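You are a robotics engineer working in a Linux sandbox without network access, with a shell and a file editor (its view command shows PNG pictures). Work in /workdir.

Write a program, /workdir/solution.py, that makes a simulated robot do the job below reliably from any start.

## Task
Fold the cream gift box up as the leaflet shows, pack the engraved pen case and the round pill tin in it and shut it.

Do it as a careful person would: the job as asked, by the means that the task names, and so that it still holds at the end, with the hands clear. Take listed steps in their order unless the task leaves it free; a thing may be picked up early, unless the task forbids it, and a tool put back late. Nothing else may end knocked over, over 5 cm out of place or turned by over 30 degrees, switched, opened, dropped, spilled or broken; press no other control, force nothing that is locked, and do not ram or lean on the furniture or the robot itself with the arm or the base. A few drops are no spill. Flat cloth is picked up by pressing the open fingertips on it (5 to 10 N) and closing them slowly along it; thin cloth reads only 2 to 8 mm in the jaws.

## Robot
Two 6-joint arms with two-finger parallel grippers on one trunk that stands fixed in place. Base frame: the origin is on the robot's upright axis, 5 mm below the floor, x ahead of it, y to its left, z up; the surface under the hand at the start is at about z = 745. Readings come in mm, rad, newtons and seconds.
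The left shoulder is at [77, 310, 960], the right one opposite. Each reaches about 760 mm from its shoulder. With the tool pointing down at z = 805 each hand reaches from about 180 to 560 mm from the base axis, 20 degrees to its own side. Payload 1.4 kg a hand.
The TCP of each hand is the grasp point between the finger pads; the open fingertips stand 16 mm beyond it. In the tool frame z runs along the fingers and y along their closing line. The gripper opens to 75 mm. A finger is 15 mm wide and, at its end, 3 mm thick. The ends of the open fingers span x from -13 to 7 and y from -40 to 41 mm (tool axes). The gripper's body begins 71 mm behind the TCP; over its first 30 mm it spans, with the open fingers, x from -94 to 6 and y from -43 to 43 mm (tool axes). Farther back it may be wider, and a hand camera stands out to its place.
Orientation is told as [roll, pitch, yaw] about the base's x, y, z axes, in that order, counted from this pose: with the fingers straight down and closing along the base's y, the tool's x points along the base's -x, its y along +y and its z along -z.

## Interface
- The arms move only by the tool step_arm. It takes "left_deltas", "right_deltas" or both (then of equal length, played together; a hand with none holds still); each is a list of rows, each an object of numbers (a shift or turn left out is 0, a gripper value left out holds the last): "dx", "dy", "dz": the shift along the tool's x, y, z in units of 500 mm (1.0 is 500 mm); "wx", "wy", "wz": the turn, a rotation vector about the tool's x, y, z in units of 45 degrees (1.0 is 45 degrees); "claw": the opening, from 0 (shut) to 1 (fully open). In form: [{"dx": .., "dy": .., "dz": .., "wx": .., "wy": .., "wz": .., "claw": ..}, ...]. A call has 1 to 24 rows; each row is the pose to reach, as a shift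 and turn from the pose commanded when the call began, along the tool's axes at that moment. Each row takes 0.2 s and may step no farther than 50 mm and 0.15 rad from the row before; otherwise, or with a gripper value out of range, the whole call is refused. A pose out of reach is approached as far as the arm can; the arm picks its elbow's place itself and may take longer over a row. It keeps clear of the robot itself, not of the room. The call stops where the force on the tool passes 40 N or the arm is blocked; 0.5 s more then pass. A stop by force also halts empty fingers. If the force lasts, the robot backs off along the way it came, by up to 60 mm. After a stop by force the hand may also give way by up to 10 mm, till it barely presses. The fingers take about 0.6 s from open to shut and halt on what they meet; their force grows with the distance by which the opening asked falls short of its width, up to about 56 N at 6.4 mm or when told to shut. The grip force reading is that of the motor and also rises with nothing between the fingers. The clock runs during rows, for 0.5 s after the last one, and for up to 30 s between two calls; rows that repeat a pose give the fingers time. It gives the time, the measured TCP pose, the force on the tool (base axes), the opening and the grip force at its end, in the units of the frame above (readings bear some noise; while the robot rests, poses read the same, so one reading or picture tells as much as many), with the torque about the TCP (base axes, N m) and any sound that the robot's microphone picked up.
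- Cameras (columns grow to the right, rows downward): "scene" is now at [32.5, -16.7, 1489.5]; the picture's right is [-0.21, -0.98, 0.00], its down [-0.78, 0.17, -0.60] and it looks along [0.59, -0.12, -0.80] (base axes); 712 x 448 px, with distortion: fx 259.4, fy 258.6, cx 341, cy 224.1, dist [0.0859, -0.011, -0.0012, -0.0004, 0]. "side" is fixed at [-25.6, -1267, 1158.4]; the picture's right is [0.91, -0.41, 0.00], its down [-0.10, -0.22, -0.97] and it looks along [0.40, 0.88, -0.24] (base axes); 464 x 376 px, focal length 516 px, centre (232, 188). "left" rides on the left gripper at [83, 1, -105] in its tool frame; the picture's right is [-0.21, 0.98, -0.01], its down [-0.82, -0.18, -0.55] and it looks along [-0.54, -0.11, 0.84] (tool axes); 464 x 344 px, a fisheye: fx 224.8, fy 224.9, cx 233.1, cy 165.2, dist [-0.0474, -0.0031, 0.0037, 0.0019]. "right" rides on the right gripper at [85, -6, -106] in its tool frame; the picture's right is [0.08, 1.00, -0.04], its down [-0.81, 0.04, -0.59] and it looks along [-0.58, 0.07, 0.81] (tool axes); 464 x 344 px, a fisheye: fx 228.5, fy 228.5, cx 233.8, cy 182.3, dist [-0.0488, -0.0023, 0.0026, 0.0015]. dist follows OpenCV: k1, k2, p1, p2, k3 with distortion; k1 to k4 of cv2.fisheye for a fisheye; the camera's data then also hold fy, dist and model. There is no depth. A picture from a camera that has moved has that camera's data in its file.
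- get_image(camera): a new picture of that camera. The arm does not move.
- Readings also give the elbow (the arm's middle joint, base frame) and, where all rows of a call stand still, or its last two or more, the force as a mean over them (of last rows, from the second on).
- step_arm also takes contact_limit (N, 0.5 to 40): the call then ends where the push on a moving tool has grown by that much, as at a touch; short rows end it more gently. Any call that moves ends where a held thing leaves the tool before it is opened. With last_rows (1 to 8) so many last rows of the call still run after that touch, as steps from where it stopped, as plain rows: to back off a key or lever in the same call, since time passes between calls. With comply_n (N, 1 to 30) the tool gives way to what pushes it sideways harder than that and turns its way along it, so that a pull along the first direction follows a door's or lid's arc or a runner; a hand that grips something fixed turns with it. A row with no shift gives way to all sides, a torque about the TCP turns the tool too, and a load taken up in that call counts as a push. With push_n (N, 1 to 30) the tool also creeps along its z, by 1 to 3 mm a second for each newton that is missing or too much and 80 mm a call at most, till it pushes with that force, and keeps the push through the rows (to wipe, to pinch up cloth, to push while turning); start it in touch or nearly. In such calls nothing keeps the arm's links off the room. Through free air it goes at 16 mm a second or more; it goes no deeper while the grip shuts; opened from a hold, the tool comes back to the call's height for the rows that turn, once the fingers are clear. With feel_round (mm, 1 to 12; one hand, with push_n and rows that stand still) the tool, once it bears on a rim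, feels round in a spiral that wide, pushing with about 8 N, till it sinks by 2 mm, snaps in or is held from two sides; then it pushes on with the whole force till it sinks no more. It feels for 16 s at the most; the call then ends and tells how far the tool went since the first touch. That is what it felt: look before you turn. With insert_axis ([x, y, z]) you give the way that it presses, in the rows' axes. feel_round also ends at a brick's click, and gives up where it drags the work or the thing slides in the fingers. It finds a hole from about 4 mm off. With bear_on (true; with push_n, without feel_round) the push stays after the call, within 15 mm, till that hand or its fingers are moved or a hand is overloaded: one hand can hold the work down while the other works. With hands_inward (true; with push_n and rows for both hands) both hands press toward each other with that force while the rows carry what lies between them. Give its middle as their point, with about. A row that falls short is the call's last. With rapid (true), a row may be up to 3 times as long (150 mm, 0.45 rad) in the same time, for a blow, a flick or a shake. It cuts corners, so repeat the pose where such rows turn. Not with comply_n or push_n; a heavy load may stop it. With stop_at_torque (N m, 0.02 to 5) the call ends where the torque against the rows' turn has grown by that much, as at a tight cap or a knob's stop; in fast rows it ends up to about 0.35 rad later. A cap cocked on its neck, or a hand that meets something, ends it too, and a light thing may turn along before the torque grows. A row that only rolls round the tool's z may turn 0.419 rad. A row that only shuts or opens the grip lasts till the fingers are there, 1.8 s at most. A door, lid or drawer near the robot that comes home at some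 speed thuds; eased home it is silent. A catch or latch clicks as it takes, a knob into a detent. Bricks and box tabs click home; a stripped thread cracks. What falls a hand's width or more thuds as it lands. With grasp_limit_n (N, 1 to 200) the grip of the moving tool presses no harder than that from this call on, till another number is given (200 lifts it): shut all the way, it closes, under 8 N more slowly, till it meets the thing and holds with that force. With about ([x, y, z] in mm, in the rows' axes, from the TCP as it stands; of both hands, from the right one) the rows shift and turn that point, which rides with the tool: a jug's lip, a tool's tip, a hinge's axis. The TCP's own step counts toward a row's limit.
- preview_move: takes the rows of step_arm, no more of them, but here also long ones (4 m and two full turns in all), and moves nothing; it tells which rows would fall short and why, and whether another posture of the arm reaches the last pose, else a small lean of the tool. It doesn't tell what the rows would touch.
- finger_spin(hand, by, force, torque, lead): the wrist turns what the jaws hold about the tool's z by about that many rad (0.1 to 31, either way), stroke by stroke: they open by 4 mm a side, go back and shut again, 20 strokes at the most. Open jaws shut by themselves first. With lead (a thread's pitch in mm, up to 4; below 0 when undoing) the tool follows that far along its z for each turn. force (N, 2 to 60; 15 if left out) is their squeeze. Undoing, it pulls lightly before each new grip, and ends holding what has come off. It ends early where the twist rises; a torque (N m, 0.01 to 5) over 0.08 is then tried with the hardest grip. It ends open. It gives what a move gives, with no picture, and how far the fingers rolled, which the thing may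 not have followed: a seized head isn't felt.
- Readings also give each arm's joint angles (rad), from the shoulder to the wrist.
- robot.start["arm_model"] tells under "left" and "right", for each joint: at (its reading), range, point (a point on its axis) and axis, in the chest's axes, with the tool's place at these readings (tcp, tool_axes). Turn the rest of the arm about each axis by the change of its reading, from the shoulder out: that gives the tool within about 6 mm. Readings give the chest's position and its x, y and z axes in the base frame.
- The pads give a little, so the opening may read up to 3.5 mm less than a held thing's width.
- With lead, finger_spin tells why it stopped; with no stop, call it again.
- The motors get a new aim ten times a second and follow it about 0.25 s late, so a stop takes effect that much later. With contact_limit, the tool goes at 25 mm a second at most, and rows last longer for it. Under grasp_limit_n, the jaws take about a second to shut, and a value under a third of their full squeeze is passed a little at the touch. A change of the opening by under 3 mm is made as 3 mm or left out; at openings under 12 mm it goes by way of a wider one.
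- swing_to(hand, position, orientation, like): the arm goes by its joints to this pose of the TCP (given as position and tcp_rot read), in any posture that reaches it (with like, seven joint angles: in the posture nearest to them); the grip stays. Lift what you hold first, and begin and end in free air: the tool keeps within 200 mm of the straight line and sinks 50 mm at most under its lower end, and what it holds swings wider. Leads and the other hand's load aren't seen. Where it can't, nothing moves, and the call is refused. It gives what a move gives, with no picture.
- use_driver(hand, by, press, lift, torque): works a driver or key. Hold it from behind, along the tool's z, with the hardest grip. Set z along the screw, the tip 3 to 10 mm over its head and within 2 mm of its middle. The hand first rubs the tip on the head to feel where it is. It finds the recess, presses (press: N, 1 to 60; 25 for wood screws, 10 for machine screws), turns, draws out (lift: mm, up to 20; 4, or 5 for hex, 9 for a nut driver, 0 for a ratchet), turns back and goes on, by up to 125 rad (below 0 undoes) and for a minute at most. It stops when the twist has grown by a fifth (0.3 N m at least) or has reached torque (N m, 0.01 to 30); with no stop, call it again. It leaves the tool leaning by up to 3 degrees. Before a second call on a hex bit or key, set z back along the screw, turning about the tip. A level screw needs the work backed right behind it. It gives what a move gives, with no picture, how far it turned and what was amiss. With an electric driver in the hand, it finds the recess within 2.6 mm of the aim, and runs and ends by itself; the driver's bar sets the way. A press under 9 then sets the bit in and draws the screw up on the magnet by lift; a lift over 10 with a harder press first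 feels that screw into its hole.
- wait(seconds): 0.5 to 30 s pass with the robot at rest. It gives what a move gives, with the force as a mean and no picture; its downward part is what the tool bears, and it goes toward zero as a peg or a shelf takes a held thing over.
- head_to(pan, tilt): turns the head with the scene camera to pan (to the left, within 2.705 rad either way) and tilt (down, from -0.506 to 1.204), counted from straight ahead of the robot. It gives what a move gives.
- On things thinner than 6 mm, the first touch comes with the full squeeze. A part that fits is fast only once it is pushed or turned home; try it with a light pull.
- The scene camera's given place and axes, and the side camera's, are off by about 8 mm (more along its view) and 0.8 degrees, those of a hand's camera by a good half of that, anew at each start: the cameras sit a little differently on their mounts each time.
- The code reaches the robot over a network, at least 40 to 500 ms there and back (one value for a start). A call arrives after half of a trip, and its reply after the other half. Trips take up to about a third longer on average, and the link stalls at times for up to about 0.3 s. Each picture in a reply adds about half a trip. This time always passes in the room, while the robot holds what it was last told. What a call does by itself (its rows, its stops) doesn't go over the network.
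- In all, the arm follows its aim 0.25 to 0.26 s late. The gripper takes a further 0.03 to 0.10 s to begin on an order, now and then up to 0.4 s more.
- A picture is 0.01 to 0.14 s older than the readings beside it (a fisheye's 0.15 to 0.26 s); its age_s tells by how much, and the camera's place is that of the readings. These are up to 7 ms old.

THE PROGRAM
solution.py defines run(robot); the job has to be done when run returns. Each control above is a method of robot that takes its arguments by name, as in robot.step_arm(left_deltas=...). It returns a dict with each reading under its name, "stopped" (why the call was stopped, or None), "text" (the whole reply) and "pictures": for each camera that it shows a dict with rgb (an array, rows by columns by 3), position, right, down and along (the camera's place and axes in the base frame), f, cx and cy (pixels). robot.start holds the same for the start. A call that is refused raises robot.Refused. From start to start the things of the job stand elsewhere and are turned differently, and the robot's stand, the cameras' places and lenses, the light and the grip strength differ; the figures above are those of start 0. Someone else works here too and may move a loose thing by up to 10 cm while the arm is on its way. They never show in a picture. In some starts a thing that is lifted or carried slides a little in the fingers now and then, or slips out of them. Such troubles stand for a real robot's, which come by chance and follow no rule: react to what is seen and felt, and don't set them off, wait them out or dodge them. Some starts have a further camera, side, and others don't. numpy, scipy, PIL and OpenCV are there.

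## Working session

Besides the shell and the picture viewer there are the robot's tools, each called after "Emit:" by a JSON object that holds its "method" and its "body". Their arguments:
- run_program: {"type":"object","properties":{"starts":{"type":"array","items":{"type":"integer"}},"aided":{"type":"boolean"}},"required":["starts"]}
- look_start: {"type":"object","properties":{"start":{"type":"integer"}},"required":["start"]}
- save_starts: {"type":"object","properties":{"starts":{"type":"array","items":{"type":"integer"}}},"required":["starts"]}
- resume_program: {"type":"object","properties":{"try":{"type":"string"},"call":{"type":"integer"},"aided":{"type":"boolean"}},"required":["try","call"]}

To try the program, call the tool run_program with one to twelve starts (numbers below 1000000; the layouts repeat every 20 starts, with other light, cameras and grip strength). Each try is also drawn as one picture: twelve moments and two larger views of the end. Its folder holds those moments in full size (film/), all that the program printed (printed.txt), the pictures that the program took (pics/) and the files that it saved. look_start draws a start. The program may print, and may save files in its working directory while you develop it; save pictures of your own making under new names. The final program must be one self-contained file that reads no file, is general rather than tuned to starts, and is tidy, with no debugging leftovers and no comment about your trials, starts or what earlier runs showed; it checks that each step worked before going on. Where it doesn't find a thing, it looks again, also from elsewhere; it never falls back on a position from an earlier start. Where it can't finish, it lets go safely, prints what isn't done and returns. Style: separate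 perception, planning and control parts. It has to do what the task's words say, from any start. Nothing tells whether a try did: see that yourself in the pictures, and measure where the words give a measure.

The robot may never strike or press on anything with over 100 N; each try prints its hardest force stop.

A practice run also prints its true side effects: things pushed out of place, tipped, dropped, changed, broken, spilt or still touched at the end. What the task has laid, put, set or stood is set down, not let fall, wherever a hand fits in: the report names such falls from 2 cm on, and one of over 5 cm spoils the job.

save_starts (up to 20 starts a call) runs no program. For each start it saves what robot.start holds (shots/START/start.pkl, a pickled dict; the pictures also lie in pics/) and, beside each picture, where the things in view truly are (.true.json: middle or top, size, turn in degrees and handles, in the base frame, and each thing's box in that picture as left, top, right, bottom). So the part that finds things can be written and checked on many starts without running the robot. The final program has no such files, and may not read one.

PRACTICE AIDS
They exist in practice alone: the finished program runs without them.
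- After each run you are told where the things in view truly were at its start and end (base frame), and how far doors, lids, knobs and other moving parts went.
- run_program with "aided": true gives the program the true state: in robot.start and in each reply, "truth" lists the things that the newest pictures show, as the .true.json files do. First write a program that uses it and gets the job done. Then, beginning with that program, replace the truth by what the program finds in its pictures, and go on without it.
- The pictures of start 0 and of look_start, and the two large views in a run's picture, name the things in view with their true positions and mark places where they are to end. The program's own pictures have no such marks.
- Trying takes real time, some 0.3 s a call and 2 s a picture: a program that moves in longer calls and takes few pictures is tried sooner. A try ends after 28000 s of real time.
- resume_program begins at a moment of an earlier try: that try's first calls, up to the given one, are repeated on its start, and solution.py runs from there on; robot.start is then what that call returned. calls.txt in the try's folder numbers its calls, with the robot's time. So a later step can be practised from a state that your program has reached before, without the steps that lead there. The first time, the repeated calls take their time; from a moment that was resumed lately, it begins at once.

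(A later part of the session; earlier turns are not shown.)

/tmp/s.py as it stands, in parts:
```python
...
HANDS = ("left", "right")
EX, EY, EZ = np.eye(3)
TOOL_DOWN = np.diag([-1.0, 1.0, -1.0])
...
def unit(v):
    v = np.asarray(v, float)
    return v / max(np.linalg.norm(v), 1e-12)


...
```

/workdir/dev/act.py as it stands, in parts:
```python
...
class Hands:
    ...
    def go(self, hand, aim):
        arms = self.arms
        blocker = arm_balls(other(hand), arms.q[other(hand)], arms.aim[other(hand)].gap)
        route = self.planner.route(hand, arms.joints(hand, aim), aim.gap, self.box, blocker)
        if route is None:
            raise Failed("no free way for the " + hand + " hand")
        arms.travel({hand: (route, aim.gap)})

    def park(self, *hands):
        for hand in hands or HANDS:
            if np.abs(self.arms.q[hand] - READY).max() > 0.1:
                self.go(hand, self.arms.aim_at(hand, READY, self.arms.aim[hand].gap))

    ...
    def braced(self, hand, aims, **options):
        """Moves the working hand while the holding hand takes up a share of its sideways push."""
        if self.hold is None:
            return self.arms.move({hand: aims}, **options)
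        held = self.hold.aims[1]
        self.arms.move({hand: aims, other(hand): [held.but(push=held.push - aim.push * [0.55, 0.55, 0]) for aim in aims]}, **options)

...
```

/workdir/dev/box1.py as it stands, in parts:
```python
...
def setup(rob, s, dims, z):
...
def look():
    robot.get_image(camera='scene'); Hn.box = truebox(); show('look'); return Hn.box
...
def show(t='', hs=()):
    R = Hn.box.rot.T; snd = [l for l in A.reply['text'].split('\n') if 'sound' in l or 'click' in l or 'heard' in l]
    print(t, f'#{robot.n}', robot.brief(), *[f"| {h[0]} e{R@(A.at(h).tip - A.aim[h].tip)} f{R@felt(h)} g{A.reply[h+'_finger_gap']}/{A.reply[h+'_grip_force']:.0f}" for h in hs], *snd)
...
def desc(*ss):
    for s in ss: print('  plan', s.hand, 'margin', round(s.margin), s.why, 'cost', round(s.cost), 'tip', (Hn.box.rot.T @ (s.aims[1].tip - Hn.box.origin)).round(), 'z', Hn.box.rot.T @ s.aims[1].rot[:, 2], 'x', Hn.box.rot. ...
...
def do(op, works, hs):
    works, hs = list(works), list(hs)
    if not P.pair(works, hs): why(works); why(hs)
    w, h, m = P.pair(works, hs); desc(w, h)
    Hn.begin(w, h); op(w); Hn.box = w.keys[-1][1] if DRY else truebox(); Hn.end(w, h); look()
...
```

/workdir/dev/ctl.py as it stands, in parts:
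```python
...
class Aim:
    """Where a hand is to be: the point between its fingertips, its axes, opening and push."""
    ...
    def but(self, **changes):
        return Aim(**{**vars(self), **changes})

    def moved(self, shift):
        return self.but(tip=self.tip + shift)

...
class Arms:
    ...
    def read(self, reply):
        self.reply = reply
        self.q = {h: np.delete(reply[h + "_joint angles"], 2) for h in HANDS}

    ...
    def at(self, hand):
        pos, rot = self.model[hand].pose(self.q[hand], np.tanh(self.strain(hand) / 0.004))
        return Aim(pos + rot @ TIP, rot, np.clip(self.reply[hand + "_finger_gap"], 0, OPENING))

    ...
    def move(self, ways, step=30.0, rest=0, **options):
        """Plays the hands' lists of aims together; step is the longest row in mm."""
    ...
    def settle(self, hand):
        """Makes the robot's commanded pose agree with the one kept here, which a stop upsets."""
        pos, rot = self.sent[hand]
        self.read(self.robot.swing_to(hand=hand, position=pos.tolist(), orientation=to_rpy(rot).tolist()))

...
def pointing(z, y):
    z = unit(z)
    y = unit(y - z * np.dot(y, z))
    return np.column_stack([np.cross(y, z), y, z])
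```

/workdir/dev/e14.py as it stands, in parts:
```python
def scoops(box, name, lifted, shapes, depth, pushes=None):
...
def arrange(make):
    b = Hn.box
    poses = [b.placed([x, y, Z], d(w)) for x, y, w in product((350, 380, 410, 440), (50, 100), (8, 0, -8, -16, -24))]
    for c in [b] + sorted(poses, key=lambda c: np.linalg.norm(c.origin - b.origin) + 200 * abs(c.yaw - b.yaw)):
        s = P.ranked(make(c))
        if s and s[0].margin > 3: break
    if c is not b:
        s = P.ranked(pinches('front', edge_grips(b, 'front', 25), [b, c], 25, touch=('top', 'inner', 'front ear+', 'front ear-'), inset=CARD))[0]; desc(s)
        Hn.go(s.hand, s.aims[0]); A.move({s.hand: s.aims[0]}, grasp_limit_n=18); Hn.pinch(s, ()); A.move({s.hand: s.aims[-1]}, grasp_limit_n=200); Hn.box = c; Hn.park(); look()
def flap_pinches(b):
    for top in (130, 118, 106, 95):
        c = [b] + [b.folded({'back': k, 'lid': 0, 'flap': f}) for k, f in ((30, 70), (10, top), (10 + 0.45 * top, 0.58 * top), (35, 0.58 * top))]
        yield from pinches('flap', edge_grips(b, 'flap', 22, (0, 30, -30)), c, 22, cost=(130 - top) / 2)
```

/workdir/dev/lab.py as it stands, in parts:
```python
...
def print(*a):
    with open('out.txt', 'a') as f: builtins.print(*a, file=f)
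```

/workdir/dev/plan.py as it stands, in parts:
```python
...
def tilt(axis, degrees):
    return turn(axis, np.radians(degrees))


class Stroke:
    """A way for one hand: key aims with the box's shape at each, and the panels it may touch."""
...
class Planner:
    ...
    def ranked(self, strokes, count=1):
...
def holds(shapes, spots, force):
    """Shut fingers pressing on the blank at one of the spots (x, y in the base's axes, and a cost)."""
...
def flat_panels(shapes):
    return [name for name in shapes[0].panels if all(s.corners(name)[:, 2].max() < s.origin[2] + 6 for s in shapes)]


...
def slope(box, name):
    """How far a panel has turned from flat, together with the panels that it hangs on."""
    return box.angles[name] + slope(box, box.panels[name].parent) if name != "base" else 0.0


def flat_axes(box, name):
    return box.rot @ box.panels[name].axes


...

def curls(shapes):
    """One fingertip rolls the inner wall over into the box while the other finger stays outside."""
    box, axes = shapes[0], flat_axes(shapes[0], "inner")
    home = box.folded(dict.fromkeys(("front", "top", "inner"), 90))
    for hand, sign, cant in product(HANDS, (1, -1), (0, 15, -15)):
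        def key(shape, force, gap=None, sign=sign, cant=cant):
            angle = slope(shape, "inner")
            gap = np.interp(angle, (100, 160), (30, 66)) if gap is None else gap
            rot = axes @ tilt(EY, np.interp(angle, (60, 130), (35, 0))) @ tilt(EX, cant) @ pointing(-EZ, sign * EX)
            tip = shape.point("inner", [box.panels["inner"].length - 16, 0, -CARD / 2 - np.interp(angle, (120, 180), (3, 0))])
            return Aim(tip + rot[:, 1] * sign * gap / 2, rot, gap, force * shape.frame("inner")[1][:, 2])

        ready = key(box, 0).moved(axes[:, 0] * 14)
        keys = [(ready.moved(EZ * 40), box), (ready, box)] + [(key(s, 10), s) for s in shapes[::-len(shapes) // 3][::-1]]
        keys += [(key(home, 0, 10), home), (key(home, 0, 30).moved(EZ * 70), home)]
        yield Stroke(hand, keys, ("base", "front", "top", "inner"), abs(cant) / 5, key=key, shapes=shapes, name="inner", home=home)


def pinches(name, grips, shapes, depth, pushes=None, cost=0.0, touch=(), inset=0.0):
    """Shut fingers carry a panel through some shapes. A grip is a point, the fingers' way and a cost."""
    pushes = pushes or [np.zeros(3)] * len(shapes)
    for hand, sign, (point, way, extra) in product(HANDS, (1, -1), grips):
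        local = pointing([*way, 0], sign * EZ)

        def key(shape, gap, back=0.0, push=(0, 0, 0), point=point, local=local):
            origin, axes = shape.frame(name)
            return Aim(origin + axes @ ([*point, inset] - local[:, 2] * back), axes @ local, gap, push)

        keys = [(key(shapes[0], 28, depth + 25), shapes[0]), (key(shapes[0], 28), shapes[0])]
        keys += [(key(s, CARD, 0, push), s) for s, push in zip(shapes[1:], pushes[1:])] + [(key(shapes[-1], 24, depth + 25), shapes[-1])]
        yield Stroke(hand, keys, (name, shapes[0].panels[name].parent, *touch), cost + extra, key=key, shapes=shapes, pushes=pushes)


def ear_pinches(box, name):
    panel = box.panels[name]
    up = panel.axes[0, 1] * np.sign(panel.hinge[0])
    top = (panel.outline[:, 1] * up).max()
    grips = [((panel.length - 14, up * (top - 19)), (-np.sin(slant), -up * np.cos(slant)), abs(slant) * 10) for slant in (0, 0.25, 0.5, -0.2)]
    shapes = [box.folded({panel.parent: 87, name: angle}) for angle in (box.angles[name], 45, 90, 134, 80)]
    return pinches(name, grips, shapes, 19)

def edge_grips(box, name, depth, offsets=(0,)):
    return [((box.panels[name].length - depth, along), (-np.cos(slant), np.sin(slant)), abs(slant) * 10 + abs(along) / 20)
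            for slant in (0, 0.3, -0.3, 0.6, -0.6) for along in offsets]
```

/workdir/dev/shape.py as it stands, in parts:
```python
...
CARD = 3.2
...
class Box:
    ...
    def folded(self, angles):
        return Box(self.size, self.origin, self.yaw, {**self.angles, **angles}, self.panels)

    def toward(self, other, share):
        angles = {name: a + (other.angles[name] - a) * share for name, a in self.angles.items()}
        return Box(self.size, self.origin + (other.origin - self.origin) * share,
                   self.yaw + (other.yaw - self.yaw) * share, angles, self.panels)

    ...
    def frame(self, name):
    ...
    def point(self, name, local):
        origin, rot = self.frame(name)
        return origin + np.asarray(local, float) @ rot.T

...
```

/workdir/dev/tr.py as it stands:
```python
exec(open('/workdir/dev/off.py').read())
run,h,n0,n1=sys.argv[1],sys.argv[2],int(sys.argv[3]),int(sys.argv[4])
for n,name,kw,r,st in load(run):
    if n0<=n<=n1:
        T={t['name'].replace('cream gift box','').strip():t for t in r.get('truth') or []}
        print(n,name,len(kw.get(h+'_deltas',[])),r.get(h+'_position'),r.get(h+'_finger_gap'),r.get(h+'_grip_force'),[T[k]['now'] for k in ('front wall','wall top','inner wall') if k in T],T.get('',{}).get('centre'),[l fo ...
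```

```bash
cd /workdir && python3 dev/tr.py 044 left 314 322; grep -n -i tab dev/fit0.py | head; sed -n 1,14p dev/fit0.py | cut -c1-420
```

```text
314 step_arm 2 [385.6, 171.1, 794.2] 64.9 2.6 [76.2, 74.5, 43.8] [396.0, 85.0, 740.0] [] 
315 step_arm 2 [385.4, 171.6, 791.7] 64.9 2.3 [77.5, 67.8, 54.3] [396.0, 85.0, 740.0] [] 
316 step_arm 2 [385.1, 172.1, 789.5] 64.9 2.6 [78.9, 62.2, 63.5] [396.0, 85.0, 740.0] [] 
317 step_arm 4 [379.3, 154.7, 768.5] 25.2 1.4 [88.5, 92.2, 64.8] [396.0, 86.0, 740.0] [] 
318 step_arm 1 [380.1, 156.6, 768.1] 22.8 4.0 [88.7, 93.1, 67.0] [396.0, 86.0, 740.0] [] 
319 step_arm 1 [380.7, 157.6, 767.5] 21.8 12.0 [88.7, 91.6, 69.2] [396.0, 86.0, 740.0] [] 
320 step_arm 1 [380.5, 158.8, 767.6] 18.7 10.7 [90.0, 79.8, 85.2] [396.0, 86.0, 740.0] [] 
321 step_arm 1 [377.9, 162.1, 758.0] 13.3 0.1 [89.8, 69.7, 108.5] [396.0, 86.0, 740.0] [] stopped in row 1 (left hand): the held thing left the tool; the commanded pose is now the measured one
exec(open('/workdir/dev/off.py').read())
from scipy.optimize import least_squares
from scipy.ndimage import map_coordinates
def half(W,D,H):
    a,b=W/2,D/2; L=-(b+H); F=L-(D-10); I=b+2*H+6; E=b-3+.313*W; w=a-4.3; wo=w+H-8.5
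    ch=[[(0,I),(.17*W,I)],[(.2*W,I+3.5),(.35*W,I+3.5)],[(.39*W,I),(a-5,I),(a-1.5,E+6)],[(a+4,E),(a+H-11.5,E),(a+H-1.5,E-20),(a+H-1.5,b+3)],[(a+H,b-6),(a+H,-b+6)],[(a+H-1.5,-b-3),(a+H-1.5,L+19),(a+H-11.5,L-2),(a+H-22,L-2)],
       [(w+19,L-15),(wo,L-47),(wo,F+23),(w+2,F+8)],[(a-10,F-2),(a-21.5,F-H+9),(0,F-H+9)]]
    return [[c[i],c[i+1]] for c in ch for i in range(len(c)-1)]
def samples(W,D,H,ds=5):
    global ID
    P=[];N=[];ID=[]
    for e,(p,q) in enumerate(half(W,D,H)):
        p,q=np.array(p),np.array(q); l=np.linalg.norm(q-p); t=(q-p)/l; n=np.array([-t[1],t[0]])
        for k in np.arange(ds/2,l,ds):
```

```bash
cd /workdir && python3 - <<'P'
s=open('/workdir/dev/e14.py').read()
i=s.index("    if c is not b:"); j=s.index("def flap_pinches")
s=s[:i]+"""    if c is not b:
        s = P.ranked(drags(b, c))[0]; desc(s); h = s.hand; print('to', c.origin, np.degrees(c.yaw))
        Hn.go(h, s.aims[0]); A.move({h: [s.aims[1].but(push=0 * EZ), s.aims[1]]}, step=10)
        A.move({h: s.aims[2:-1]}, step=8, rest=2); show('dragged', [h])
        A.move({h: [A.aim[h].but(push=0 * EZ), s.aims[-1]]}, step=12); Hn.box = c; Hn.park(); look()
def drags(box, goal):
    for hand, v, spin, lean in product(HANDS, (-20, 10), (0, 45, -45, 90, -90), (0, 15, -15)):
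        local = tilt(EZ, spin) @ tilt(EY, lean) @ TOOL_DOWN
        pull = 1.8 * unit(goal.point('base', [0, v, 0]) - box.point('base', [0, v, 0]))
        keys = [(Aim(s.point('base', [0, v, CARD / 2]), s.rot @ local, 75, pull * (k > 0) - 7 * EZ), s) for k in np.linspace(0, 1, 4) for s in [box.toward(goal, k)]]
        up = lambda a: Aim(a.tip + 70 * EZ, a.rot, 75)
        yield Stroke(hand, [(up(keys[0][0]), box)] + keys + [(up(keys[-1][0]), goal)], flat_panels([box]), abs(lean) / 5)
"""+s[j:]
open('/workdir/dev/e14.py','w').write(s)
open('/workdir/dev/e18.py','w').write('''
def curls(shapes):
    box, axes = shapes[0], flat_axes(shapes[0], "inner")
    home = box.folded({"front": 90, "top": 75, "inner": 105})
    for hand, sign, cant in product(HANDS, (1, -1), (0, 15, -15)):
        def key(shape, inward=0.0, down=0.0, sign=sign, cant=cant):
            tip = shape.point("inner", [28, 0, -CARD / 2])
            span = (shape.point("front", [box.size[2] - 14, 0, -CARD / 2]) - tip) @ axes
            lean = np.clip(np.degrees(np.arctan2(-span[2], span[0])), 0, 38)
            gap = np.hypot(span[0], min(span[2], 0))
            rot = axes @ tilt(EY, lean) @ tilt(EX, cant) @ pointing(-EZ, sign * EX)
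            tip = tip - shape.frame("inner")[1][:, 2] * np.interp(slope(shape, "inner"), (120, 180), (3, 0))
            return Aim(tip + rot[:, 1] * sign * gap / 2, rot, gap, axes @ [-inward, 0, -down])
        ready = key(box).moved(axes[:, 0] * 14)
        keys = [(ready.moved(EZ * 40), box), (ready, box)] + [(key(s, 3, 4), s) for s in shapes]
        keys += [(key(home), home), (key(home).but(gap=40).moved(EZ * 70), home)]
        yield Stroke(hand, keys, ("base", "front", "top", "inner"), abs(cant) / 5, key=key, shapes=shapes, home=home)
def curl(w):
    h = w.hand; Hn.braced(h, [w.aims[1], w.key(w.shapes[0])], step=8)
    f = np.array([(0, 0), (2, 1), (3, 2), (3, 4), (2, 4), (1, 4)])
    for i in range(len(w.shapes) - 1):
        Hn.braced(h, [w.key(w.shapes[i].toward(w.shapes[i + 1], k), *(f[i] * (1 - k) + f[i + 1] * k)) for k in np.linspace(0, 1, 7)[1:]], step=6); show('curl', [h])
    try: Hn.braced(h, [w.key(w.home, 0, 4), w.key(w.home, 0, 4).but(gap=5)], step=2, rest=3)
    except Stopped as e: print(e)
    show('shut', [h]); Hn.braced(h, [w.key(w.home).but(gap=40)], rest=4); show('open', [h]); Hn.braced(h, w.aims[-1:], step=12)
def presses(box):
    for hand, sign in product(HANDS, (1, -1)):
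        down = Aim(box.point('inner', [-CARD / 2, 0, 1]), box.rot @ pointing(-EZ, sign * EX), 70, box.rot @ [0, -3, -30])
        yield Stroke(hand, [(Aim(down.tip + 40 * EZ, down.rot, 70), box), (down, box)], ('front', 'top', 'inner', 'front ear+', 'front ear-'))
run1 = run
def run(rob):
    global setup
    setup(rob, 2, (196, 163, 47), 738.6); b = Hn.box; setup = lambda *a: 0
    F = lambda *rows: [dict(zip(('front', 'top', 'inner'), r)) for r in rows]
    c = [b] + [b.folded(a) for a in F((68, 62, 12), (84, 68, 15), (86, 90, 25), (88, 92, 50), (89, 90, 68))]
    do(curl, curls(c), holds([b, c[-1]], [(0, v, (30 - v) / 20) for v in (30, 0, -30)], 15)); A.settle('left'); A.settle('right')
    s = P.ranked(presses(Hn.box))[0]; desc(s); h = s.hand; Hn.go(h, s.aims[0]); A.move({h: s.aims[1].but(push=0 * EZ)}, step=8)
    for k in (0.2, 0.4, 0.55, 0.7, 0.85, 1): A.move({h: s.aims[1].but(push=s.aims[1].push * k)}, rest=1); show(30 * k, [h])
    A.move({h: [s.aims[1].but(push=0 * EZ), s.aims[0]]}); Hn.park(); look()
    run1(rob)
''')
P
cat dev/e14.py dev/e15.py dev/e18.py > dev/e16.py; bash dev/mk e16 044 296 && python3 dev/dry.py 2 2>&1 | tail -3;  grep -E 'why' /tmp/dry/out.txt | cut -c1-300
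```

```text
dry ok 176 calls 424 s
```

Emit:
{"method": "resume_program", "body": {"try": "044_start2", "call": 296, "aided": true}}

```text
start 2: the program crashed; ended at 1094 s after 110 calls; force stops 1, the hardest at 73 N; side effects: none; picture: runs/045_start2/film.png
truly, at the start (base frame, mm): cream gift box middle [381.0, 112.0, 740.0], turned -168.0 degrees; engraved pen case middle [459.0, -290.0, 749.0], turned 173.0 degrees; cream gift box inside top [381.0, 110.0, 742.0], turned -168.0 degrees; round pill tin middle [393.0, 386.0, 748.0], turned 4.0 degrees; cream gift box wall top middle [354.0, 241.0, 740.0], turned to -0.0 degrees (shut 90.0, open 0.0); cream gift box front wall middle [360.0, 215.0, 740.0], turned to -0.0 degrees (shut 90.0, open 0.0); cream gift box inner wall middle [349.0, 267.0, 740.0], turned to 0.0 degrees (shut 90.0, open 0.0); cream gift box left front ear middle [478.0, 242.0, 740.0], turned to -0.0 degrees (shut 90.0, open 0.0); cream gift box right front ear middle [240.0, 193.0, 740.0], turned to -0.0 degrees (shut 90.0, open 0.0); cream gift box left side middle [500.0, 136.0, 740.0], turned to 0.0 degrees (shut 90.0, open 0.0); cream gift box right side middle [262.0, 88.0, 740.0], turned to 0.0 degrees (shut 90.0, open 0.0); cream gift box back wall middle [402.0, 9.0, 740.0], turned to -0.0 degrees (shut 90.0, open 0.0); cream gift box left back ear middle [521.0, 34.0, 740.0], turned to 0.0 degrees (shut 90.0, open 0.0); cream gift box right back ear middle [283.0, -15.0, 740.0], turned to 0.0 degrees (shut 90.0, open 0.0); cream gift box lid flap middle [441.0, -182.0, 740.0], turned to 0.0 degrees (shut 90.0, open 0.0); cream gift box lid middle [422.0, -89.0, 740.0], turned to 0.0 degrees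 (shut 90.0, open 0.0)
truly, at the end (base frame, mm): cream gift box middle [397.0, 45.0, 740.0], turned -172.0 degrees; engraved pen case middle [464.0, -293.0, 750.0], turned -160.0 degrees; cream gift box inside top [397.0, 43.0, 742.0], turned -172.0 degrees; round pill tin middle [393.0, 386.0, 748.0], turned 4.0 degrees; cream gift box lid flap middle [438.0, -253.0, 740.0], turned to -0.0 degrees (shut 90.0, open 0.0); cream gift box inner wall middle [381.0, 163.0, 790.0], turned to 15.0 degrees (shut 90.0, open 0.0); cream gift box wall top middle [380.0, 167.0, 764.0], turned to 61.6 degrees (shut 90.0, open 0.0); cream gift box right lid wing middle [315.0, -176.0, 740.0], turned to 0.1 degrees (shut 90.0, open 0.0)
truly, parts that move: cream gift box wall top turns from 90 (shut) to 0 (open) degrees: -0 at the start, -3 to 107.2 on the way, 61.6 at the end; cream gift box front wall turns from 90 (shut) to 0 (open) degrees: -0 at the start, -0.1 to 93.8 on the way, 26.4 at the end; cream gift box inner wall turns from 90 (shut) to 0 (open) degrees: 0 at the start, 0 to 24.7 on the way, 15 at the end; cream gift box left front ear turns from 90 (shut) to 0 (open) degrees: -0 at the start, -0 to 115 on the way, 75.2 at the end; cream gift box right front ear turns from 90 (shut) to 0 (open) degrees: -0 at the start, -0 to 118.3 on the way, 75.5 at the end; cream gift box left side turns from 90 (shut) to 0 (open) degrees: 0 at the start, 0 to 90.1 on the way, 82 at the end; cream gift box right side turns from 90 (shut) to 0 (open) degrees: 0 at the start, 0 to 90.2 on the way, 77.8 at the end; cream gift box back wall turns from 90 (shut) to 0 (open) degrees: -0 at the start, -0.5 to -0 on the way, 0 at the end
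Traceback (most recent call last):
  File "solution.py", line 1036, in run
    run1(rob)
    ~~~~^^^^^
  File "solution.py", line 996, in run
    def run(rob): run0(rob); shut()
                  ~~~~^^^^^
  File "solution.py", line 927, in run
    do_roll('flap', 34, 9); b = Hn.box
    ~~~~~~~^^^^^^^^^^^^^^^
  File "solution.py", line 883, in do_roll
    assert Hn.box.angles[name] >= need
           ^^^^^^^^^^^^^^^^^^^^^^^^^^^
AssertionError
```

```bash
cd /workdir; bash dev/out | cut -c1-260 | grep -v -E '^turn.*wing|^ plan|^sc |^pinch'
```

```text
== 045_start2
curl #302 inner=15 top=66 fe+=80 front=59 fe-=78 side+=76 side-=74 be+=75 be-=75 box=(394,83,740,5,0) | l e[-2.7 -1.7 1.2] f[1.3 -2.4 -2.1] g43.2/0
curl #303 inner=13 top=56 fe+=106 front=89 fe-=110 | l e[-2.4 -4.6 14.3] f[4.4 -7.8 -9.7] g40.1/0
curl #304 inner=18 fe+=115 front=94 fe-=118 side+=80 side-=79 | l e[-2 -7.9 13.9] f[3.5 -5.6 -15.4] g34.0/1
curl #305 inner=20 top=65 front=92 side+=84 side-=83 | l e[-2.7 -11.2 20.7] f[5.1 -4.2 -20.7] g27.9/0
curl #306 inner=12 top=74 side+=86 side-=86 | l e[-1.5 -11.1 24.3] f[5.9 -4.2 -23.8] g20.7/0
shut #307 inner=14 top=93 fe+=89 front=75 fe-=92 side+=90 side-=90 | l e[-1.7 5.2 23.2] f[6.3 -5 -24.5] g5.8/2
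open #308 inner=21 top=89 fe+=91 | l e[-1.2 15.4 24 ] f[7.3 -6.7 -23.5] g39.4/0
look #314 inner=15 top=58 fe+=82 front=52 fe-=79 side+=83 side-=79
6 #319 top=72 fe+=79 front=44 fe-=76 box=(395,71,740,5,0) | l e[-4 1 -4.8] f[-0.3 -0.7 -2.8] g69.7/0
12 #320 inner=19 top=85 fe+=76 front=28 box=(395,63,740,7,0) | l e[-9.4 2.4 -14.8] f[-1.2 -1.3 -3.4] g69.7/0
16.5 #321 inner=21 top=92 front=18 box=(395,55,740,9,0) | l e[-15.1 0.3 -21.5] f[-1.9 -1.1 -2.3] g69.7/1
21 #322 inner=24 top=101 front=6 box=(392,51,741,9,0) | l e[-21.2 -1.3 -29.6] f[-2.3 -1 -2.2] g69.7/0
25.5 #323 top=105 front=2 box=(389,45,740,10,0) | l e[-29.9 -3.2 -37 ] f[-2.4 -0.7 -0.6] g69.7/0
30 #324 top=107 front=0 | l e[-32.3 -3.3 -40.2] f[-2.9 -1.1 -3.3] g69.7/0
look #327 inner=15 top=62 front=26 box=(397,42,740,8,0)
roll 347 -3.7:0.2 -2.8:0.1 -1.9:0.2 -1.0:0.2 -0.1:0.2 0.8:0.2 (42.5, 0) (39.4, 0) (36.7, 1) (33.7, 1) (29.9, 1) (26.5, 0) 0.9:0.7 0.9:0.7 1.3:1.2 (18.7, 3) (8, 15.3, 0) (20, 11.6, 0) (34, 8.8, 0)
look #352 box=(397,44,740,8,0)
roll 372 -3.7:0.1 -2.8:0.1 -1.9:0.1 -1.0:0.1 -0.1:0.1 0.8:0.1 (43.2, 0) (39.4, 1) (36.4, 0) (33.3, 0) (30.3, 0) (26.2, 0) 0.9:0.4 0.9:0.4 1.3:0.8 (19, 3) (8, 15.6, 0) (20, 11.6, 0) (34, 7.8, 0)
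look #377 
401 stopped in row 6 (right hand): -3.7:0.1 -2.8:0.2 -1.9:0.2 -1.0:0.1 -0.1:0.2 0.8:0.2 (43.2, 0) (39.4, 1) (36.7, 1) (33.7, 1) (29.9, 1) (27.2, 2) 0.9:-0.1 0.9:-0.1 1.3:0.1 1.8:0.1 2.2:0.1 2.7:0.1 3.1:0 (20.1, 3) (8, 15.3, 5)
look #406 
```

```bash
cd /workdir && python3 - <<'P'
s=open('/workdir/dev/e18.py').read()
i=s.index("            span = "); j=s.index("            rot = axes")
s=s[:i]+"""            span = (shape.point("front", [box.size[2], 0, -CARD / 2]) - tip) @ axes[:, 0]
            lean = np.interp(slope(shape, "inner"), (110, 190, 230), (22, 12, 0))
            gap = min(span + np.interp(shape.angles["front"], (45, 65, 74, 86), (35, 35, 24, 0)), 70)
"""+s[j:]
s=s.replace("F((68, 62, 12), (84, 68, 15), (86, 90, 25), (88, 92, 50), (89, 90, 68))","F((65, 66, 16), (74, 88, 25), (86, 90, 28), (88, 92, 50), (89, 90, 68))")
s=s.replace("A.settle('right')\n","A.settle('right'); assert Hn.box.angles['inner'] > 80\n")
open('/workdir/dev/e18.py','w').write(s)
P
cat dev/e14.py dev/e15.py dev/e18.py > dev/e16.py; bash dev/mk e16 044 296 && python3 dev/dry.py 2 2>&1 | tail -3;  grep -E 'why' /tmp/dry/out.txt | cut -c1-300
```

```text
dry ok 176 calls 421 s
```

Emit:
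{"method": "resume_program", "body": {"try": "044_start2", "call": 296, "aided": true}}

```text
start 2: the program crashed; ended at 912 s after 20 calls; force stops 0; side effects: none; picture: runs/046_start2/film.png
truly, at the start (base frame, mm): cream gift box middle [381.0, 112.0, 740.0], turned -168.0 degrees; engraved pen case middle [459.0, -290.0, 749.0], turned 173.0 degrees; cream gift box inside top [381.0, 110.0, 742.0], turned -168.0 degrees; round pill tin middle [393.0, 386.0, 748.0], turned 4.0 degrees; cream gift box wall top middle [354.0, 241.0, 740.0], turned to -0.0 degrees (shut 90.0, open 0.0); cream gift box front wall middle [360.0, 215.0, 740.0], turned to -0.0 degrees (shut 90.0, open 0.0); cream gift box inner wall middle [349.0, 267.0, 740.0], turned to 0.0 degrees (shut 90.0, open 0.0); cream gift box left front ear middle [478.0, 242.0, 740.0], turned to -0.0 degrees (shut 90.0, open 0.0); cream gift box right front ear middle [240.0, 193.0, 740.0], turned to -0.0 degrees (shut 90.0, open 0.0); cream gift box left side middle [500.0, 136.0, 740.0], turned to 0.0 degrees (shut 90.0, open 0.0); cream gift box right side middle [262.0, 88.0, 740.0], turned to 0.0 degrees (shut 90.0, open 0.0); cream gift box back wall middle [402.0, 9.0, 740.0], turned to -0.0 degrees (shut 90.0, open 0.0); cream gift box left back ear middle [521.0, 34.0, 740.0], turned to 0.0 degrees (shut 90.0, open 0.0); cream gift box right back ear middle [283.0, -15.0, 740.0], turned to 0.0 degrees (shut 90.0, open 0.0); cream gift box lid flap middle [441.0, -182.0, 740.0], turned to 0.0 degrees (shut 90.0, open 0.0); cream gift box lid middle [422.0, -89.0, 740.0], turned to 0.0 degrees (shut 90.0, open 0.0)
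truly, at the end (base frame, mm): cream gift box middle [395.0, 84.0, 740.0], turned -175.0 degrees; engraved pen case middle [459.0, -290.0, 749.0], turned 173.0 degrees; cream gift box inside top [395.0, 82.0, 742.0], turned -175.0 degrees; round pill tin middle [393.0, 386.0, 748.0], turned 4.0 degrees; cream gift box inner wall middle [386.0, 178.0, 802.0], turned to 15.0 degrees (shut 90.0, open 0.0); cream gift box wall top middle [385.0, 193.0, 780.0], turned to 58.2 degrees (shut 90.0, open 0.0); cream gift box lid flap middle [422.0, -216.0, 740.0], turned to 0.0 degrees (shut 90.0, open 0.0); cream gift box front wall middle [386.0, 179.0, 759.0], turned to 51.5 degrees (shut 90.0, open 0.0); cream gift box left front ear middle [459.0, 172.0, 767.0], turned to 81.6 degrees (shut 90.0, open 0.0); cream gift box right front ear middle [314.0, 161.0, 769.0], turned to 78.8 degrees (shut 90.0, open 0.0)
truly, parts that move: cream gift box wall top turns from 90 (shut) to 0 (open) degrees: -0 at the start, -0 to 91.6 on the way, 58.2 at the end; cream gift box front wall turns from 90 (shut) to 0 (open) degrees: -0 at the start, -0 to 91.6 on the way, 51.5 at the end; cream gift box inner wall turns from 90 (shut) to 0 (open) degrees: 0 at the start, 0 to 23.8 on the way, 15 at the end; cream gift box left front ear turns from 90 (shut) to 0 (open) degrees: -0 at the start, -0 to 116.1 on the way, 81.6 at the end; cream gift box right front ear turns from 90 (shut) to 0 (open) degrees: -0 at the start, -0 to 121.7 on the way, 78.8 at the end; cream gift box left side turns from 90 (shut) to 0 (open) degrees: 0 at the start, 0 to 89.5 on the way, 82.6 at the end; cream gift box right side turns from 90 (shut) to 0 (open) degrees: 0 at the start, 0 to 90.4 on the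 way, 78.9 at the end; cream gift box back wall turns from 90 (shut) to 0 (open) degrees: -0 at the start, -0 to -0 on the way, -0 at the end
Traceback (most recent call last):
  File "solution.py", line 1032, in run
    do(curl, curls(c), holds([b, c[-1]], [(0, v, (30 - v) / 20) for v in (30, 0, -30)], 15)); A.settle('left'); A.settle('right'); assert Hn.box.angles['inner'] > 80
                                                                                                                                          ^^^^^^^^^^^^^^^^^^^^^^^^^^^
AssertionError
```

```bash
cd /workdir; bash dev/out | cut -c1-260 | grep -v -E '^turn.*wing|^ plan|^sc |^pinch'
```

```text
== 046_start2
curl #302 inner=16 top=67 fe+=81 front=62 fe-=81 side+=76 side-=74 be+=75 be-=75 box=(394,83,740,5,0) | l e[-2.4 -3.2 1.1] f[0.8 -1.9 -2.8] g63.2/0
curl #303 inner=18 fe+=109 front=84 fe-=113 side+=80 side-=78 | l e[-2.1 -13.4 7.9] f[1.4 -1.7 -5.7] g60.2/0
curl #304 inner=20 top=69 fe+=116 front=92 fe-=122 side+=86 side-=85 | l e[-2.5 -3.9 8.5] f[2.4 -4.7 -12.2] g35.0/2
curl #305 inner=23 top=72 fe+=105 fe-=120 side-=89 | l e[-2.2 -3 17 ] f[5 -5.5 -21.6] g28.2/6
curl #306 top=74 side+=88 | l e[-1.7 -1.9 21 ] f[5.8 -4.9 -23 ] g22.1/11
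shut #307 inner=15 top=84 fe+=93 front=89 fe-=106 | l e[-0.7 -0.3 24.1] f[5.9 -4.3 -23.7] g4.8/4
open #308 inner=23 top=92 fe-=93 side+=90 | l e[-0 1.2 16.3] f[3.4 -2.5 -11.7] g39.8/0
look #314 inner=15 top=58 fe+=82 front=52 fe-=79 side+=83 side-=79
```

```bash
cd /workdir && python3 - <<'P'
s=open('/workdir/dev/e18.py').read()
s=s.replace("F((65, 66, 16), (74, 88, 25), (86, 90, 28), (88, 92, 50), (89, 90, 68))","F((58, 68, 15), (64, 90, 25), (70, 100, 35), (86, 92, 48), (89, 90, 68))")
s=s.replace("[(0, 0), (2, 1), (3, 2), (3, 4), (2, 4), (1, 4)]","[(0, 0), (0.5, 1.5), (-1.5, 4), (-2, 5), (0, 4), (0, 3)]")
s=s.replace('tip = shape.point("inner", [28, 0, -CARD / 2])','tip = shape.point("inner", [box.size[2] - 14, 0, -CARD / 2])')
s=s.replace("(45, 65, 74, 86), (35, 35, 24, 0)","(45, 60, 70, 86), (35, 30, 20, 0)").replace("(110, 190, 230), (22, 12, 0)","(110, 150, 200), (15, 5, 0)")
open('/workdir/dev/e18.py','w').write(s)
P
cat dev/e14.py dev/e15.py dev/e18.py > dev/e16.py; bash dev/mk e16 044 296 && python3 dev/dry.py 2 2>&1 | tail -3;  grep -E 'why' /tmp/dry/out.txt | cut -c1-300
```

```text
dry ok 176 calls 422 s
```

Emit:
{"method": "resume_program", "body": {"try": "044_start2", "call": 296, "aided": true}}

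```text
start 2: the program crashed; ended at 917 s after 20 calls; force stops 0; side effects: none; picture: runs/047_start2/film.png
truly, at the start (base frame, mm): cream gift box middle [381.0, 112.0, 740.0], turned -168.0 degrees; engraved pen case middle [459.0, -290.0, 749.0], turned 173.0 degrees; cream gift box inside top [381.0, 110.0, 742.0], turned -168.0 degrees; round pill tin middle [393.0, 386.0, 748.0], turned 4.0 degrees; cream gift box wall top middle [354.0, 241.0, 740.0], turned to -0.0 degrees (shut 90.0, open 0.0); cream gift box front wall middle [360.0, 215.0, 740.0], turned to -0.0 degrees (shut 90.0, open 0.0); cream gift box inner wall middle [349.0, 267.0, 740.0], turned to 0.0 degrees (shut 90.0, open 0.0); cream gift box left front ear middle [478.0, 242.0, 740.0], turned to -0.0 degrees (shut 90.0, open 0.0); cream gift box right front ear middle [240.0, 193.0, 740.0], turned to -0.0 degrees (shut 90.0, open 0.0); cream gift box left side middle [500.0, 136.0, 740.0], turned to 0.0 degrees (shut 90.0, open 0.0); cream gift box right side middle [262.0, 88.0, 740.0], turned to 0.0 degrees (shut 90.0, open 0.0); cream gift box back wall middle [402.0, 9.0, 740.0], turned to -0.0 degrees (shut 90.0, open 0.0); cream gift box left back ear middle [521.0, 34.0, 740.0], turned to 0.0 degrees (shut 90.0, open 0.0); cream gift box right back ear middle [283.0, -15.0, 740.0], turned to 0.0 degrees (shut 90.0, open 0.0); cream gift box lid flap middle [441.0, -182.0, 740.0], turned to 0.0 degrees (shut 90.0, open 0.0); cream gift box lid middle [422.0, -89.0, 740.0], turned to 0.0 degrees (shut 90.0, open 0.0)
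truly, at the end (base frame, mm): cream gift box middle [395.0, 83.0, 740.0], turned -175.0 degrees; engraved pen case middle [459.0, -290.0, 749.0], turned 173.0 degrees; cream gift box inside top [395.0, 82.0, 742.0], turned -175.0 degrees; round pill tin middle [393.0, 386.0, 748.0], turned 4.0 degrees; cream gift box inner wall middle [387.0, 174.0, 794.0], turned to 73.0 degrees (shut 90.0, open 0.0); cream gift box wall top middle [385.0, 194.0, 780.0], turned to 28.2 degrees (shut 90.0, open 0.0); cream gift box lid flap middle [422.0, -216.0, 740.0], turned to 0.0 degrees (shut 90.0, open 0.0); cream gift box front wall middle [386.0, 179.0, 759.0], turned to 51.5 degrees (shut 90.0, open 0.0); cream gift box left front ear middle [459.0, 172.0, 767.0], turned to 81.6 degrees (shut 90.0, open 0.0); cream gift box right front ear middle [314.0, 160.0, 769.0], turned to 78.8 degrees (shut 90.0, open 0.0)
truly, parts that move: cream gift box wall top turns from 90 (shut) to 0 (open) degrees: -0 at the start, -0.3 to 86.2 on the way, 28.2 at the end; cream gift box front wall turns from 90 (shut) to 0 (open) degrees: -0 at the start, -0 to 90.7 on the way, 51.5 at the end; cream gift box inner wall turns from 90 (shut) to 0 (open) degrees: 0 at the start, 0 to 125 on the way, 73 at the end; cream gift box left front ear turns from 90 (shut) to 0 (open) degrees: -0 at the start, -0 to 100 on the way, 81.6 at the end; cream gift box right front ear turns from 90 (shut) to 0 (open) degrees: -0 at the start, -0 to 105.7 on the way, 78.8 at the end; cream gift box left side turns from 90 (shut) to 0 (open) degrees: 0 at the start, 0 to 90.5 on the way, 82.6 at the end; cream gift box right side turns from 90 (shut) to 0 (open) degrees: 0 at the start, 0 to 92 on the way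, 78.9 at the end; cream gift box back wall turns from 90 (shut) to 0 (open) degrees: -0 at the start, -0 to -0 on the way, 0 at the end
Traceback (most recent call last):
  File "solution.py", line 1032, in run
    do(curl, curls(c), holds([b, c[-1]], [(0, v, (30 - v) / 20) for v in (30, 0, -30)], 15)); A.settle('left'); A.settle('right'); assert Hn.box.angles['inner'] > 80
                                                                                                                                          ^^^^^^^^^^^^^^^^^^^^^^^^^^^
AssertionError
```

```bash
cd /workdir; bash dev/out | cut -c1-260 | grep -v -E '^turn.*wing|^ plan|^sc |^pinch'
```

```text
== 047_start2
curl #302 inner=16 top=68 fe+=79 front=57 fe-=78 side+=76 side-=74 be+=75 be-=75 box=(394,83,740,5,0) | l e[-0 3.1 -2 ] f[-0.4 -0.7 -0.4] g61.2/0
curl #303 inner=21 top=77 fe+=100 front=75 fe-=106 side+=84 side-=83 | l e[0.5 -4.2 3.9] f[1.5 1.5 -8 ] g65.3/0
curl #304 inner=25 top=86 fe+=94 front=73 fe-=102 side+=90 side-=91 | l e[-0 0.7 9.4] f[4.8 -0.2 -15.8] g60.2/0
curl #305 inner=35 top=79 front=76 | l e[0.6 7.2 17.2] f[9.8 -5.9 -26 ] g35.4/16
curl #306 inner=59 top=60 fe+=89 front=80 side+=87 | l e[1.2 7.4 24.3] f[13.2 -7.2 -32.6] g26.5/27
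shut #307 inner=125 top=0 fe+=92 front=91 side+=85 | l e[1.6 -0.2 27.4] f[13.3 -6.6 -34.7] g12.6/46
open #308 inner=100 top=40 fe+=89 front=86 fe-=89 side+=87 side-=87 | l e[3.5 -2.1 9 ] f[1.9 -0.2 -5.9] g39.8/0
look #314 inner=73 top=28 fe+=82 front=52 fe-=79 side+=83 side-=79
```

```bash
cd /workdir && python3 - <<'P'
s=open('/workdir/dev/e18.py').read()
s=s.replace("F((58, 68, 15), (64, 90, 25), (70, 100, 35), (86, 92, 48), (89, 90, 68))","F((52, 66, 44), (66, 72, 50), (77, 72, 56), (87, 85, 60), (89, 88, 72))")
s=s.replace("[(0, 0), (0.5, 1.5), (-1.5, 4), (-2, 5), (0, 4), (0, 3)]","[(0, 0), (0, 1.5), (-1.5, 3), (-2, 3), (0, 2), (0, 2)]")
s=s.replace('box.size[2] - 14, 0, -CARD / 2])\n            span = (shape.point("front", [box.size[2],','box.size[2] - 10, 0, -CARD / 2])\n            span = (shape.point("front", [box.size[2],')
s=s.replace("(45, 60, 70, 86), (35, 30, 20, 0)","(45, 66, 77, 87), (30, 20, 8, 0)")
s=s.replace("""    c = [b] + [b.folded(a) for a in F((52""","""    c = [b.folded(a) for a in F((20, 5, 16), (20, 8, 55), (15, 10, 100), (60, 0, 40), (84, -3, 5), (48, 0, 30))]
    do(scoop, scoops(b, 'inner', c[0], c[1:], 22, [f * s.frame('front')[1][:, 2] for f, s in zip((0, -2, -3, 4, 6, 0), c)]), holds([b, c[4]], [(0, -104, 0)], 22))
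    b = Hn.box; depth = b.panels['inner'].length + 4.5
    c = [b] + [b.folded(a) for a in F((35, 45, 6), (24, 110, 8), (36, 60, 8))]
    do(Hn.pinch, pinches('inner', edge_grips(b, 'inner', depth)[:1], c, depth, [f * s.frame('front')[1][:, 2] for f, s in zip((0, -5, -7, 0), c)], touch=['front']), holds(c[:1] + c[-2:], [(0, -104, 0)], 18))
    b = Hn.box
    c = [b] + [b.folded(a) for a in F((52""")
open('/workdir/dev/e18.py','w').write(s)
P
cat dev/e14.py dev/e15.py dev/e18.py > dev/e16.py; bash dev/mk e16 037 259 && python3 dev/dry.py 2 2>&1 | tail -3;  grep -E 'why' /tmp/dry/out.txt | cut -c1-300
```

```text
dry ok 216 calls 529 s
```

Emit:
{"method": "resume_program", "body": {"try": "037_start2", "call": 259, "aided": true}}

```text
start 2: the program crashed; ended at 914 s after 60 calls; force stops 0; side effects: none; picture: runs/048_start2/film.png
truly, at the start (base frame, mm): cream gift box middle [381.0, 112.0, 740.0], turned -168.0 degrees; engraved pen case middle [459.0, -290.0, 749.0], turned 173.0 degrees; cream gift box inside top [381.0, 110.0, 742.0], turned -168.0 degrees; round pill tin middle [393.0, 386.0, 748.0], turned 4.0 degrees; cream gift box wall top middle [354.0, 241.0, 740.0], turned to -0.0 degrees (shut 90.0, open 0.0); cream gift box front wall middle [360.0, 215.0, 740.0], turned to -0.0 degrees (shut 90.0, open 0.0); cream gift box inner wall middle [349.0, 267.0, 740.0], turned to 0.0 degrees (shut 90.0, open 0.0); cream gift box left front ear middle [478.0, 242.0, 740.0], turned to -0.0 degrees (shut 90.0, open 0.0); cream gift box right front ear middle [240.0, 193.0, 740.0], turned to -0.0 degrees (shut 90.0, open 0.0); cream gift box left side middle [500.0, 136.0, 740.0], turned to 0.0 degrees (shut 90.0, open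 0.0); cream gift box right side middle [262.0, 88.0, 740.0], turned to 0.0 degrees (shut 90.0, open 0.0); cream gift box back wall middle [402.0, 9.0, 740.0], turned to -0.0 degrees (shut 90.0, open 0.0); cream gift box left back ear middle [521.0, 34.0, 740.0], turned to 0.0 degrees (shut 90.0, open 0.0); cream gift box right back ear middle [283.0, -15.0, 740.0], turned to 0.0 degrees (shut 90.0, open 0.0); cream gift box lid flap middle [441.0, -182.0, 740.0], turned to 0.0 degrees (shut 90.0, open 0.0); cream gift box lid middle [422.0, -89.0, 740.0], turned to 0.0 degrees (shut 90.0, open 0.0)
truly, at the end (base frame, mm): cream gift box middle [392.0, 80.0, 740.0], turned -175.0 degrees; engraved pen case middle [459.0, -290.0, 749.0], turned 173.0 degrees; cream gift box inside top [392.0, 78.0, 742.0], turned -175.0 degrees; round pill tin middle [393.0, 386.0, 748.0], turned 4.0 degrees; cream gift box inner wall middle [381.0, 205.0, 774.0], turned to 62.8 degrees (shut 90.0, open 0.0); cream gift box lid flap middle [418.0, -219.0, 740.0], turned to 0.0 degrees (shut 90.0, open 0.0); cream gift box wall top middle [380.0, 209.0, 750.0], turned to 36.3 degrees (shut 90.0, open 0.0); cream gift box left front ear middle [457.0, 172.0, 767.0], turned to 75.5 degrees (shut 90.0, open 0.0); cream gift box front wall middle [383.0, 184.0, 744.0], turned to 9.1 degrees (shut 90.0, open 0.0); cream gift box right front ear middle [309.0, 158.0, 769.0], turned to 75.7 degrees (shut 90.0, open 0.0)
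truly, parts that move: cream gift box wall top turns from 90 (shut) to 0 (open) degrees: -0 at the start, -0.1 to 65.2 on the way, 36.3 at the end; cream gift box front wall turns from 90 (shut) to 0 (open) degrees: -0 at the start, -0.4 to 23.4 on the way, 9.1 at the end; cream gift box inner wall turns from 90 (shut) to 0 (open) degrees: 0 at the start, 0 to 110.1 on the way, 62.8 at the end; cream gift box left front ear turns from 90 (shut) to 0 (open) degrees: -0 at the start, -0 to 86.9 on the way, 75.5 at the end; cream gift box right front ear turns from 90 (shut) to 0 (open) degrees: -0 at the start, -0 to 86.2 on the way, 75.7 at the end; cream gift box left side turns from 90 (shut) to 0 (open) degrees: 0 at the start, 0 to 88.7 on the way, 81.4 at the end; cream gift box right side turns from 90 (shut) to 0 (open) degrees: 0 at the start, 0 to 79.2 on the way, 76.9 at the end; cream gift box back wall turns from 90 (shut) to 0 (open) degrees: -0 at the start, -0 to 14 on the way, 0 at the end
Traceback (most recent call last):
  File "solution.py", line 1038, in run
    do(curl, curls(c), holds([b, c[-1]], [(0, v, (30 - v) / 20) for v in (30, 0, -30)], 15)); A.settle('left'); A.settle('right'); assert Hn.box.angles['inner'] > 80
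                                                                                                                                          ^^^^^^^^^^^^^^^^^^^^^^^^^^^
AssertionError
```

```bash
cd /workdir; bash dev/out | cut -c1-260 | grep -v -E '^turn.*wing|^ plan|^sc |^pinch'
```

```text
== 048_start2
turn #273 inner=54 top=14 front=11 | l e[-0.1 2.2 -2.1] f[0.1 0.3 -2.1] g2.0/59
turn #274 inner=100 back=1 box=(391,79,742,5,1) | l e[-1.3 5.6 -2.9] f[-0.4 -0.9 -0.9] g2.0/58
turn #275 inner=74 top=6 back=13 box=(391,77,759,5,13) | l e[0.7 16 7.6] f[5.3 -7 -7.7] g2.0/59
turn #276 inner=63 | l e[0.5 31.2 4.2] f[8.4 -14.4 -14.5] g2.0/59
turn #277 inner=61 top=4 front=6 back=10 box=(391,78,755,5,10) | l e[0 11.2 -1.3] f[2.7 -3.5 -4.3] g2.0/59
look #283 inner=51 top=1 front=0 back=0 box=(391,79,740,5,0)
turn #290 inner=55 top=20 front=13 back=3 box=(391,79,745,5,3) | l e[0.8 12 -5.7] f[-0.9 1.1 -1.7] g3.4/60
turn #292 inner=57 top=65 fe+=81 fe-=84 front=23 side+=89 back=0 box=(391,79,740,5,0) | l e[1.1 4.1 1.3] f[0.7 0.7 -5.7] g3.1/59
turn #293 inner=44 top=44 fe+=76 fe-=76 front=15 back=4 box=(391,79,745,5,4) | l e[0.9 8.6 -0.4] f[0.2 -1.4 -0.1] g2.7/59
look #299 inner=51 top=36 front=9 side+=83 back=0 box=(391,79,740,5,0)
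curl #305 | l e[-3.8 1 -3.6] f[0.2 0 0.2] g64.3/0
curl #306 | l e[-5.4 11.1 -7.4] f[0.7 -0.4 -1.2] g64.3/0
curl #307 inner=67 top=44 front=7 | l e[-4.4 21.8 -5.8] f[2.6 -2.6 -6 ] g49.0/1
curl #308 inner=90 top=60 fe+=84 fe-=84 | l e[-4.8 23.7 -1.3] f[4.8 -5.8 -10.8] g32.3/1
curl #309 inner=98 top=65 fe+=86 fe-=86 front=3 | l e[-4.8 22.8 0.2] f[5.4 -5.5 -12.2] g23.1/2
shut #310 inner=109 | l e[-3.3 11.3 0.1] f[3.8 -3 -10.8] g4.4/1
open #311 top=60 front=1 | l e[-0.7 3.4 1.1] f[2 -1.1 -3.7] g40.1/0
look #317 inner=63 top=36 fe+=76 fe-=76 front=9 side+=81 side-=77
```

```bash
cd /workdir && cat > dev/e18.py <<'P'
def curls(box):
    axes = flat_axes(box, "inner")
    F = lambda *a: box.folded(dict(zip(('front', 'top', 'inner'), a)))
    for hand, sign, cant in product(HANDS, (1, -1), (0, 15, -15)):
        def key(shape, spare, out=0.0, down=0.0, sign=sign, cant=cant):
            angle = slope(shape, "inner")
            tip = shape.point("inner", [box.size[2] - np.interp(angle, (210, 240), (7, 17)), 0, -CARD / 2 - np.interp(angle, (120, 180), (3, 0))])
            gap = min((shape.point("front", [box.size[2], 0, -CARD / 2]) - tip) @ axes[:, 0] + spare, 72)
            rot = axes @ tilt(EY, np.interp(angle, (110, 150, 200), (15, 5, 0))) @ tilt(EX, cant) @ pointing(-EZ, sign * EX)
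            return Aim(tip + rot[:, 1] * sign * gap / 2, rot, gap, axes @ [out, 0, -down])
        ready = key(box, 30).moved(axes[:, 0] * 14); home = F(90, 75, 105)
        keys = [(ready.moved(EZ * 40), box), (ready, box)] + [(key(s, 20, 3, 12), s) for s in [F(72, 70, 58)]]
        keys += [(key(home, 0), home), (key(home, 0).but(gap=40).moved(EZ * 70), home)]
        yield Stroke(hand, keys, ("base", "front", "top", "inner"), abs(cant) / 5, key=key, F=F, home=home, box=box)
def curl(w):
    h, F = w.hand, w.F; last = [w.box, 30, 0, 0]
    def to(shape, *to, n=6):
        Hn.braced(h, [w.key(last[0].toward(shape, k), *(np.array(last[1:]) * (1 - k) + np.array(to) * k)) for k in np.linspace(0, 1, n + 1)[1:]], step=6); last[:] = shape, *to; show('curl', [h])
    Hn.braced(h, [w.aims[1], w.key(w.box, 30)], step=8)
    to(F(58, 68, 15), 30, 0, 1); to(F(70, 84, 24), 20, 1.5, 3)
    for down in (2, 5, 8, 11, 14, 17):
        to(F(74, 70, 58), 14, 1 + down / 4, down, n=4 if down == 2 else 1)
        if A.at(h).tip[2] - A.aim[h].tip[2] < 3: break
    to(F(87, 86, 36), 0, 0, 3); to(F(88, 92, 60), 0, 0, 3)
    try: Hn.braced(h, [w.key(w.home, 0, 0, 3), w.key(w.home, 0, 0, 3).but(gap=5)], step=2, rest=3)
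    except Stopped as e: print(e)
    show('shut', [h]); Hn.braced(h, [w.key(w.home, 0).but(gap=40)], rest=4); show('open', [h]); Hn.braced(h, w.aims[-1:], step=12)
def presses(box):
    for hand, sign in product(HANDS, (1, -1)):
        down = Aim(box.point('inner', [-CARD / 2, 0, 1]), box.rot @ pointing(-EZ, sign * EX), 70, box.rot @ [0, -3, -30])
        yield Stroke(hand, [(Aim(down.tip + 40 * EZ, down.rot, 70), box), (down, box)], ('front', 'top', 'inner', 'front ear+', 'front ear-'))
run1 = run
def run(rob):
    global setup
    setup(rob, 2, (196, 163, 47), 738.6); b = Hn.box; setup = lambda *a: 0
    do(curl, curls(b), holds([b, b.folded(dict(front=85, top=80, inner=25))], [(0, v, (30 - v) / 20) for v in (30, 0, -30)], 15)); A.settle('left'); A.settle('right'); assert Hn.box.angles['inner'] > 80
    s = P.ranked(presses(Hn.box))[0]; desc(s); h = s.hand; Hn.go(h, s.aims[0]); A.move({h: s.aims[1].but(push=0 * EZ)}, step=8)
    for k in (0.2, 0.4, 0.55, 0.7, 0.85, 1): A.move({h: s.aims[1].but(push=s.aims[1].push * k)}, rest=1); show(30 * k, [h])
    A.move({h: [s.aims[1].but(push=0 * EZ), s.aims[0]]}); Hn.park(); look()
    run1(rob)
P
cat dev/e14.py dev/e15.py dev/e18.py > dev/e16.py; bash dev/mk e16 044 296 && python3 dev/dry.py 2 2>&1 | tail -3;  grep -E 'why' /tmp/dry/out.txt | cut -c1-300
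```

```text
dry ok 176 calls 424 s
```

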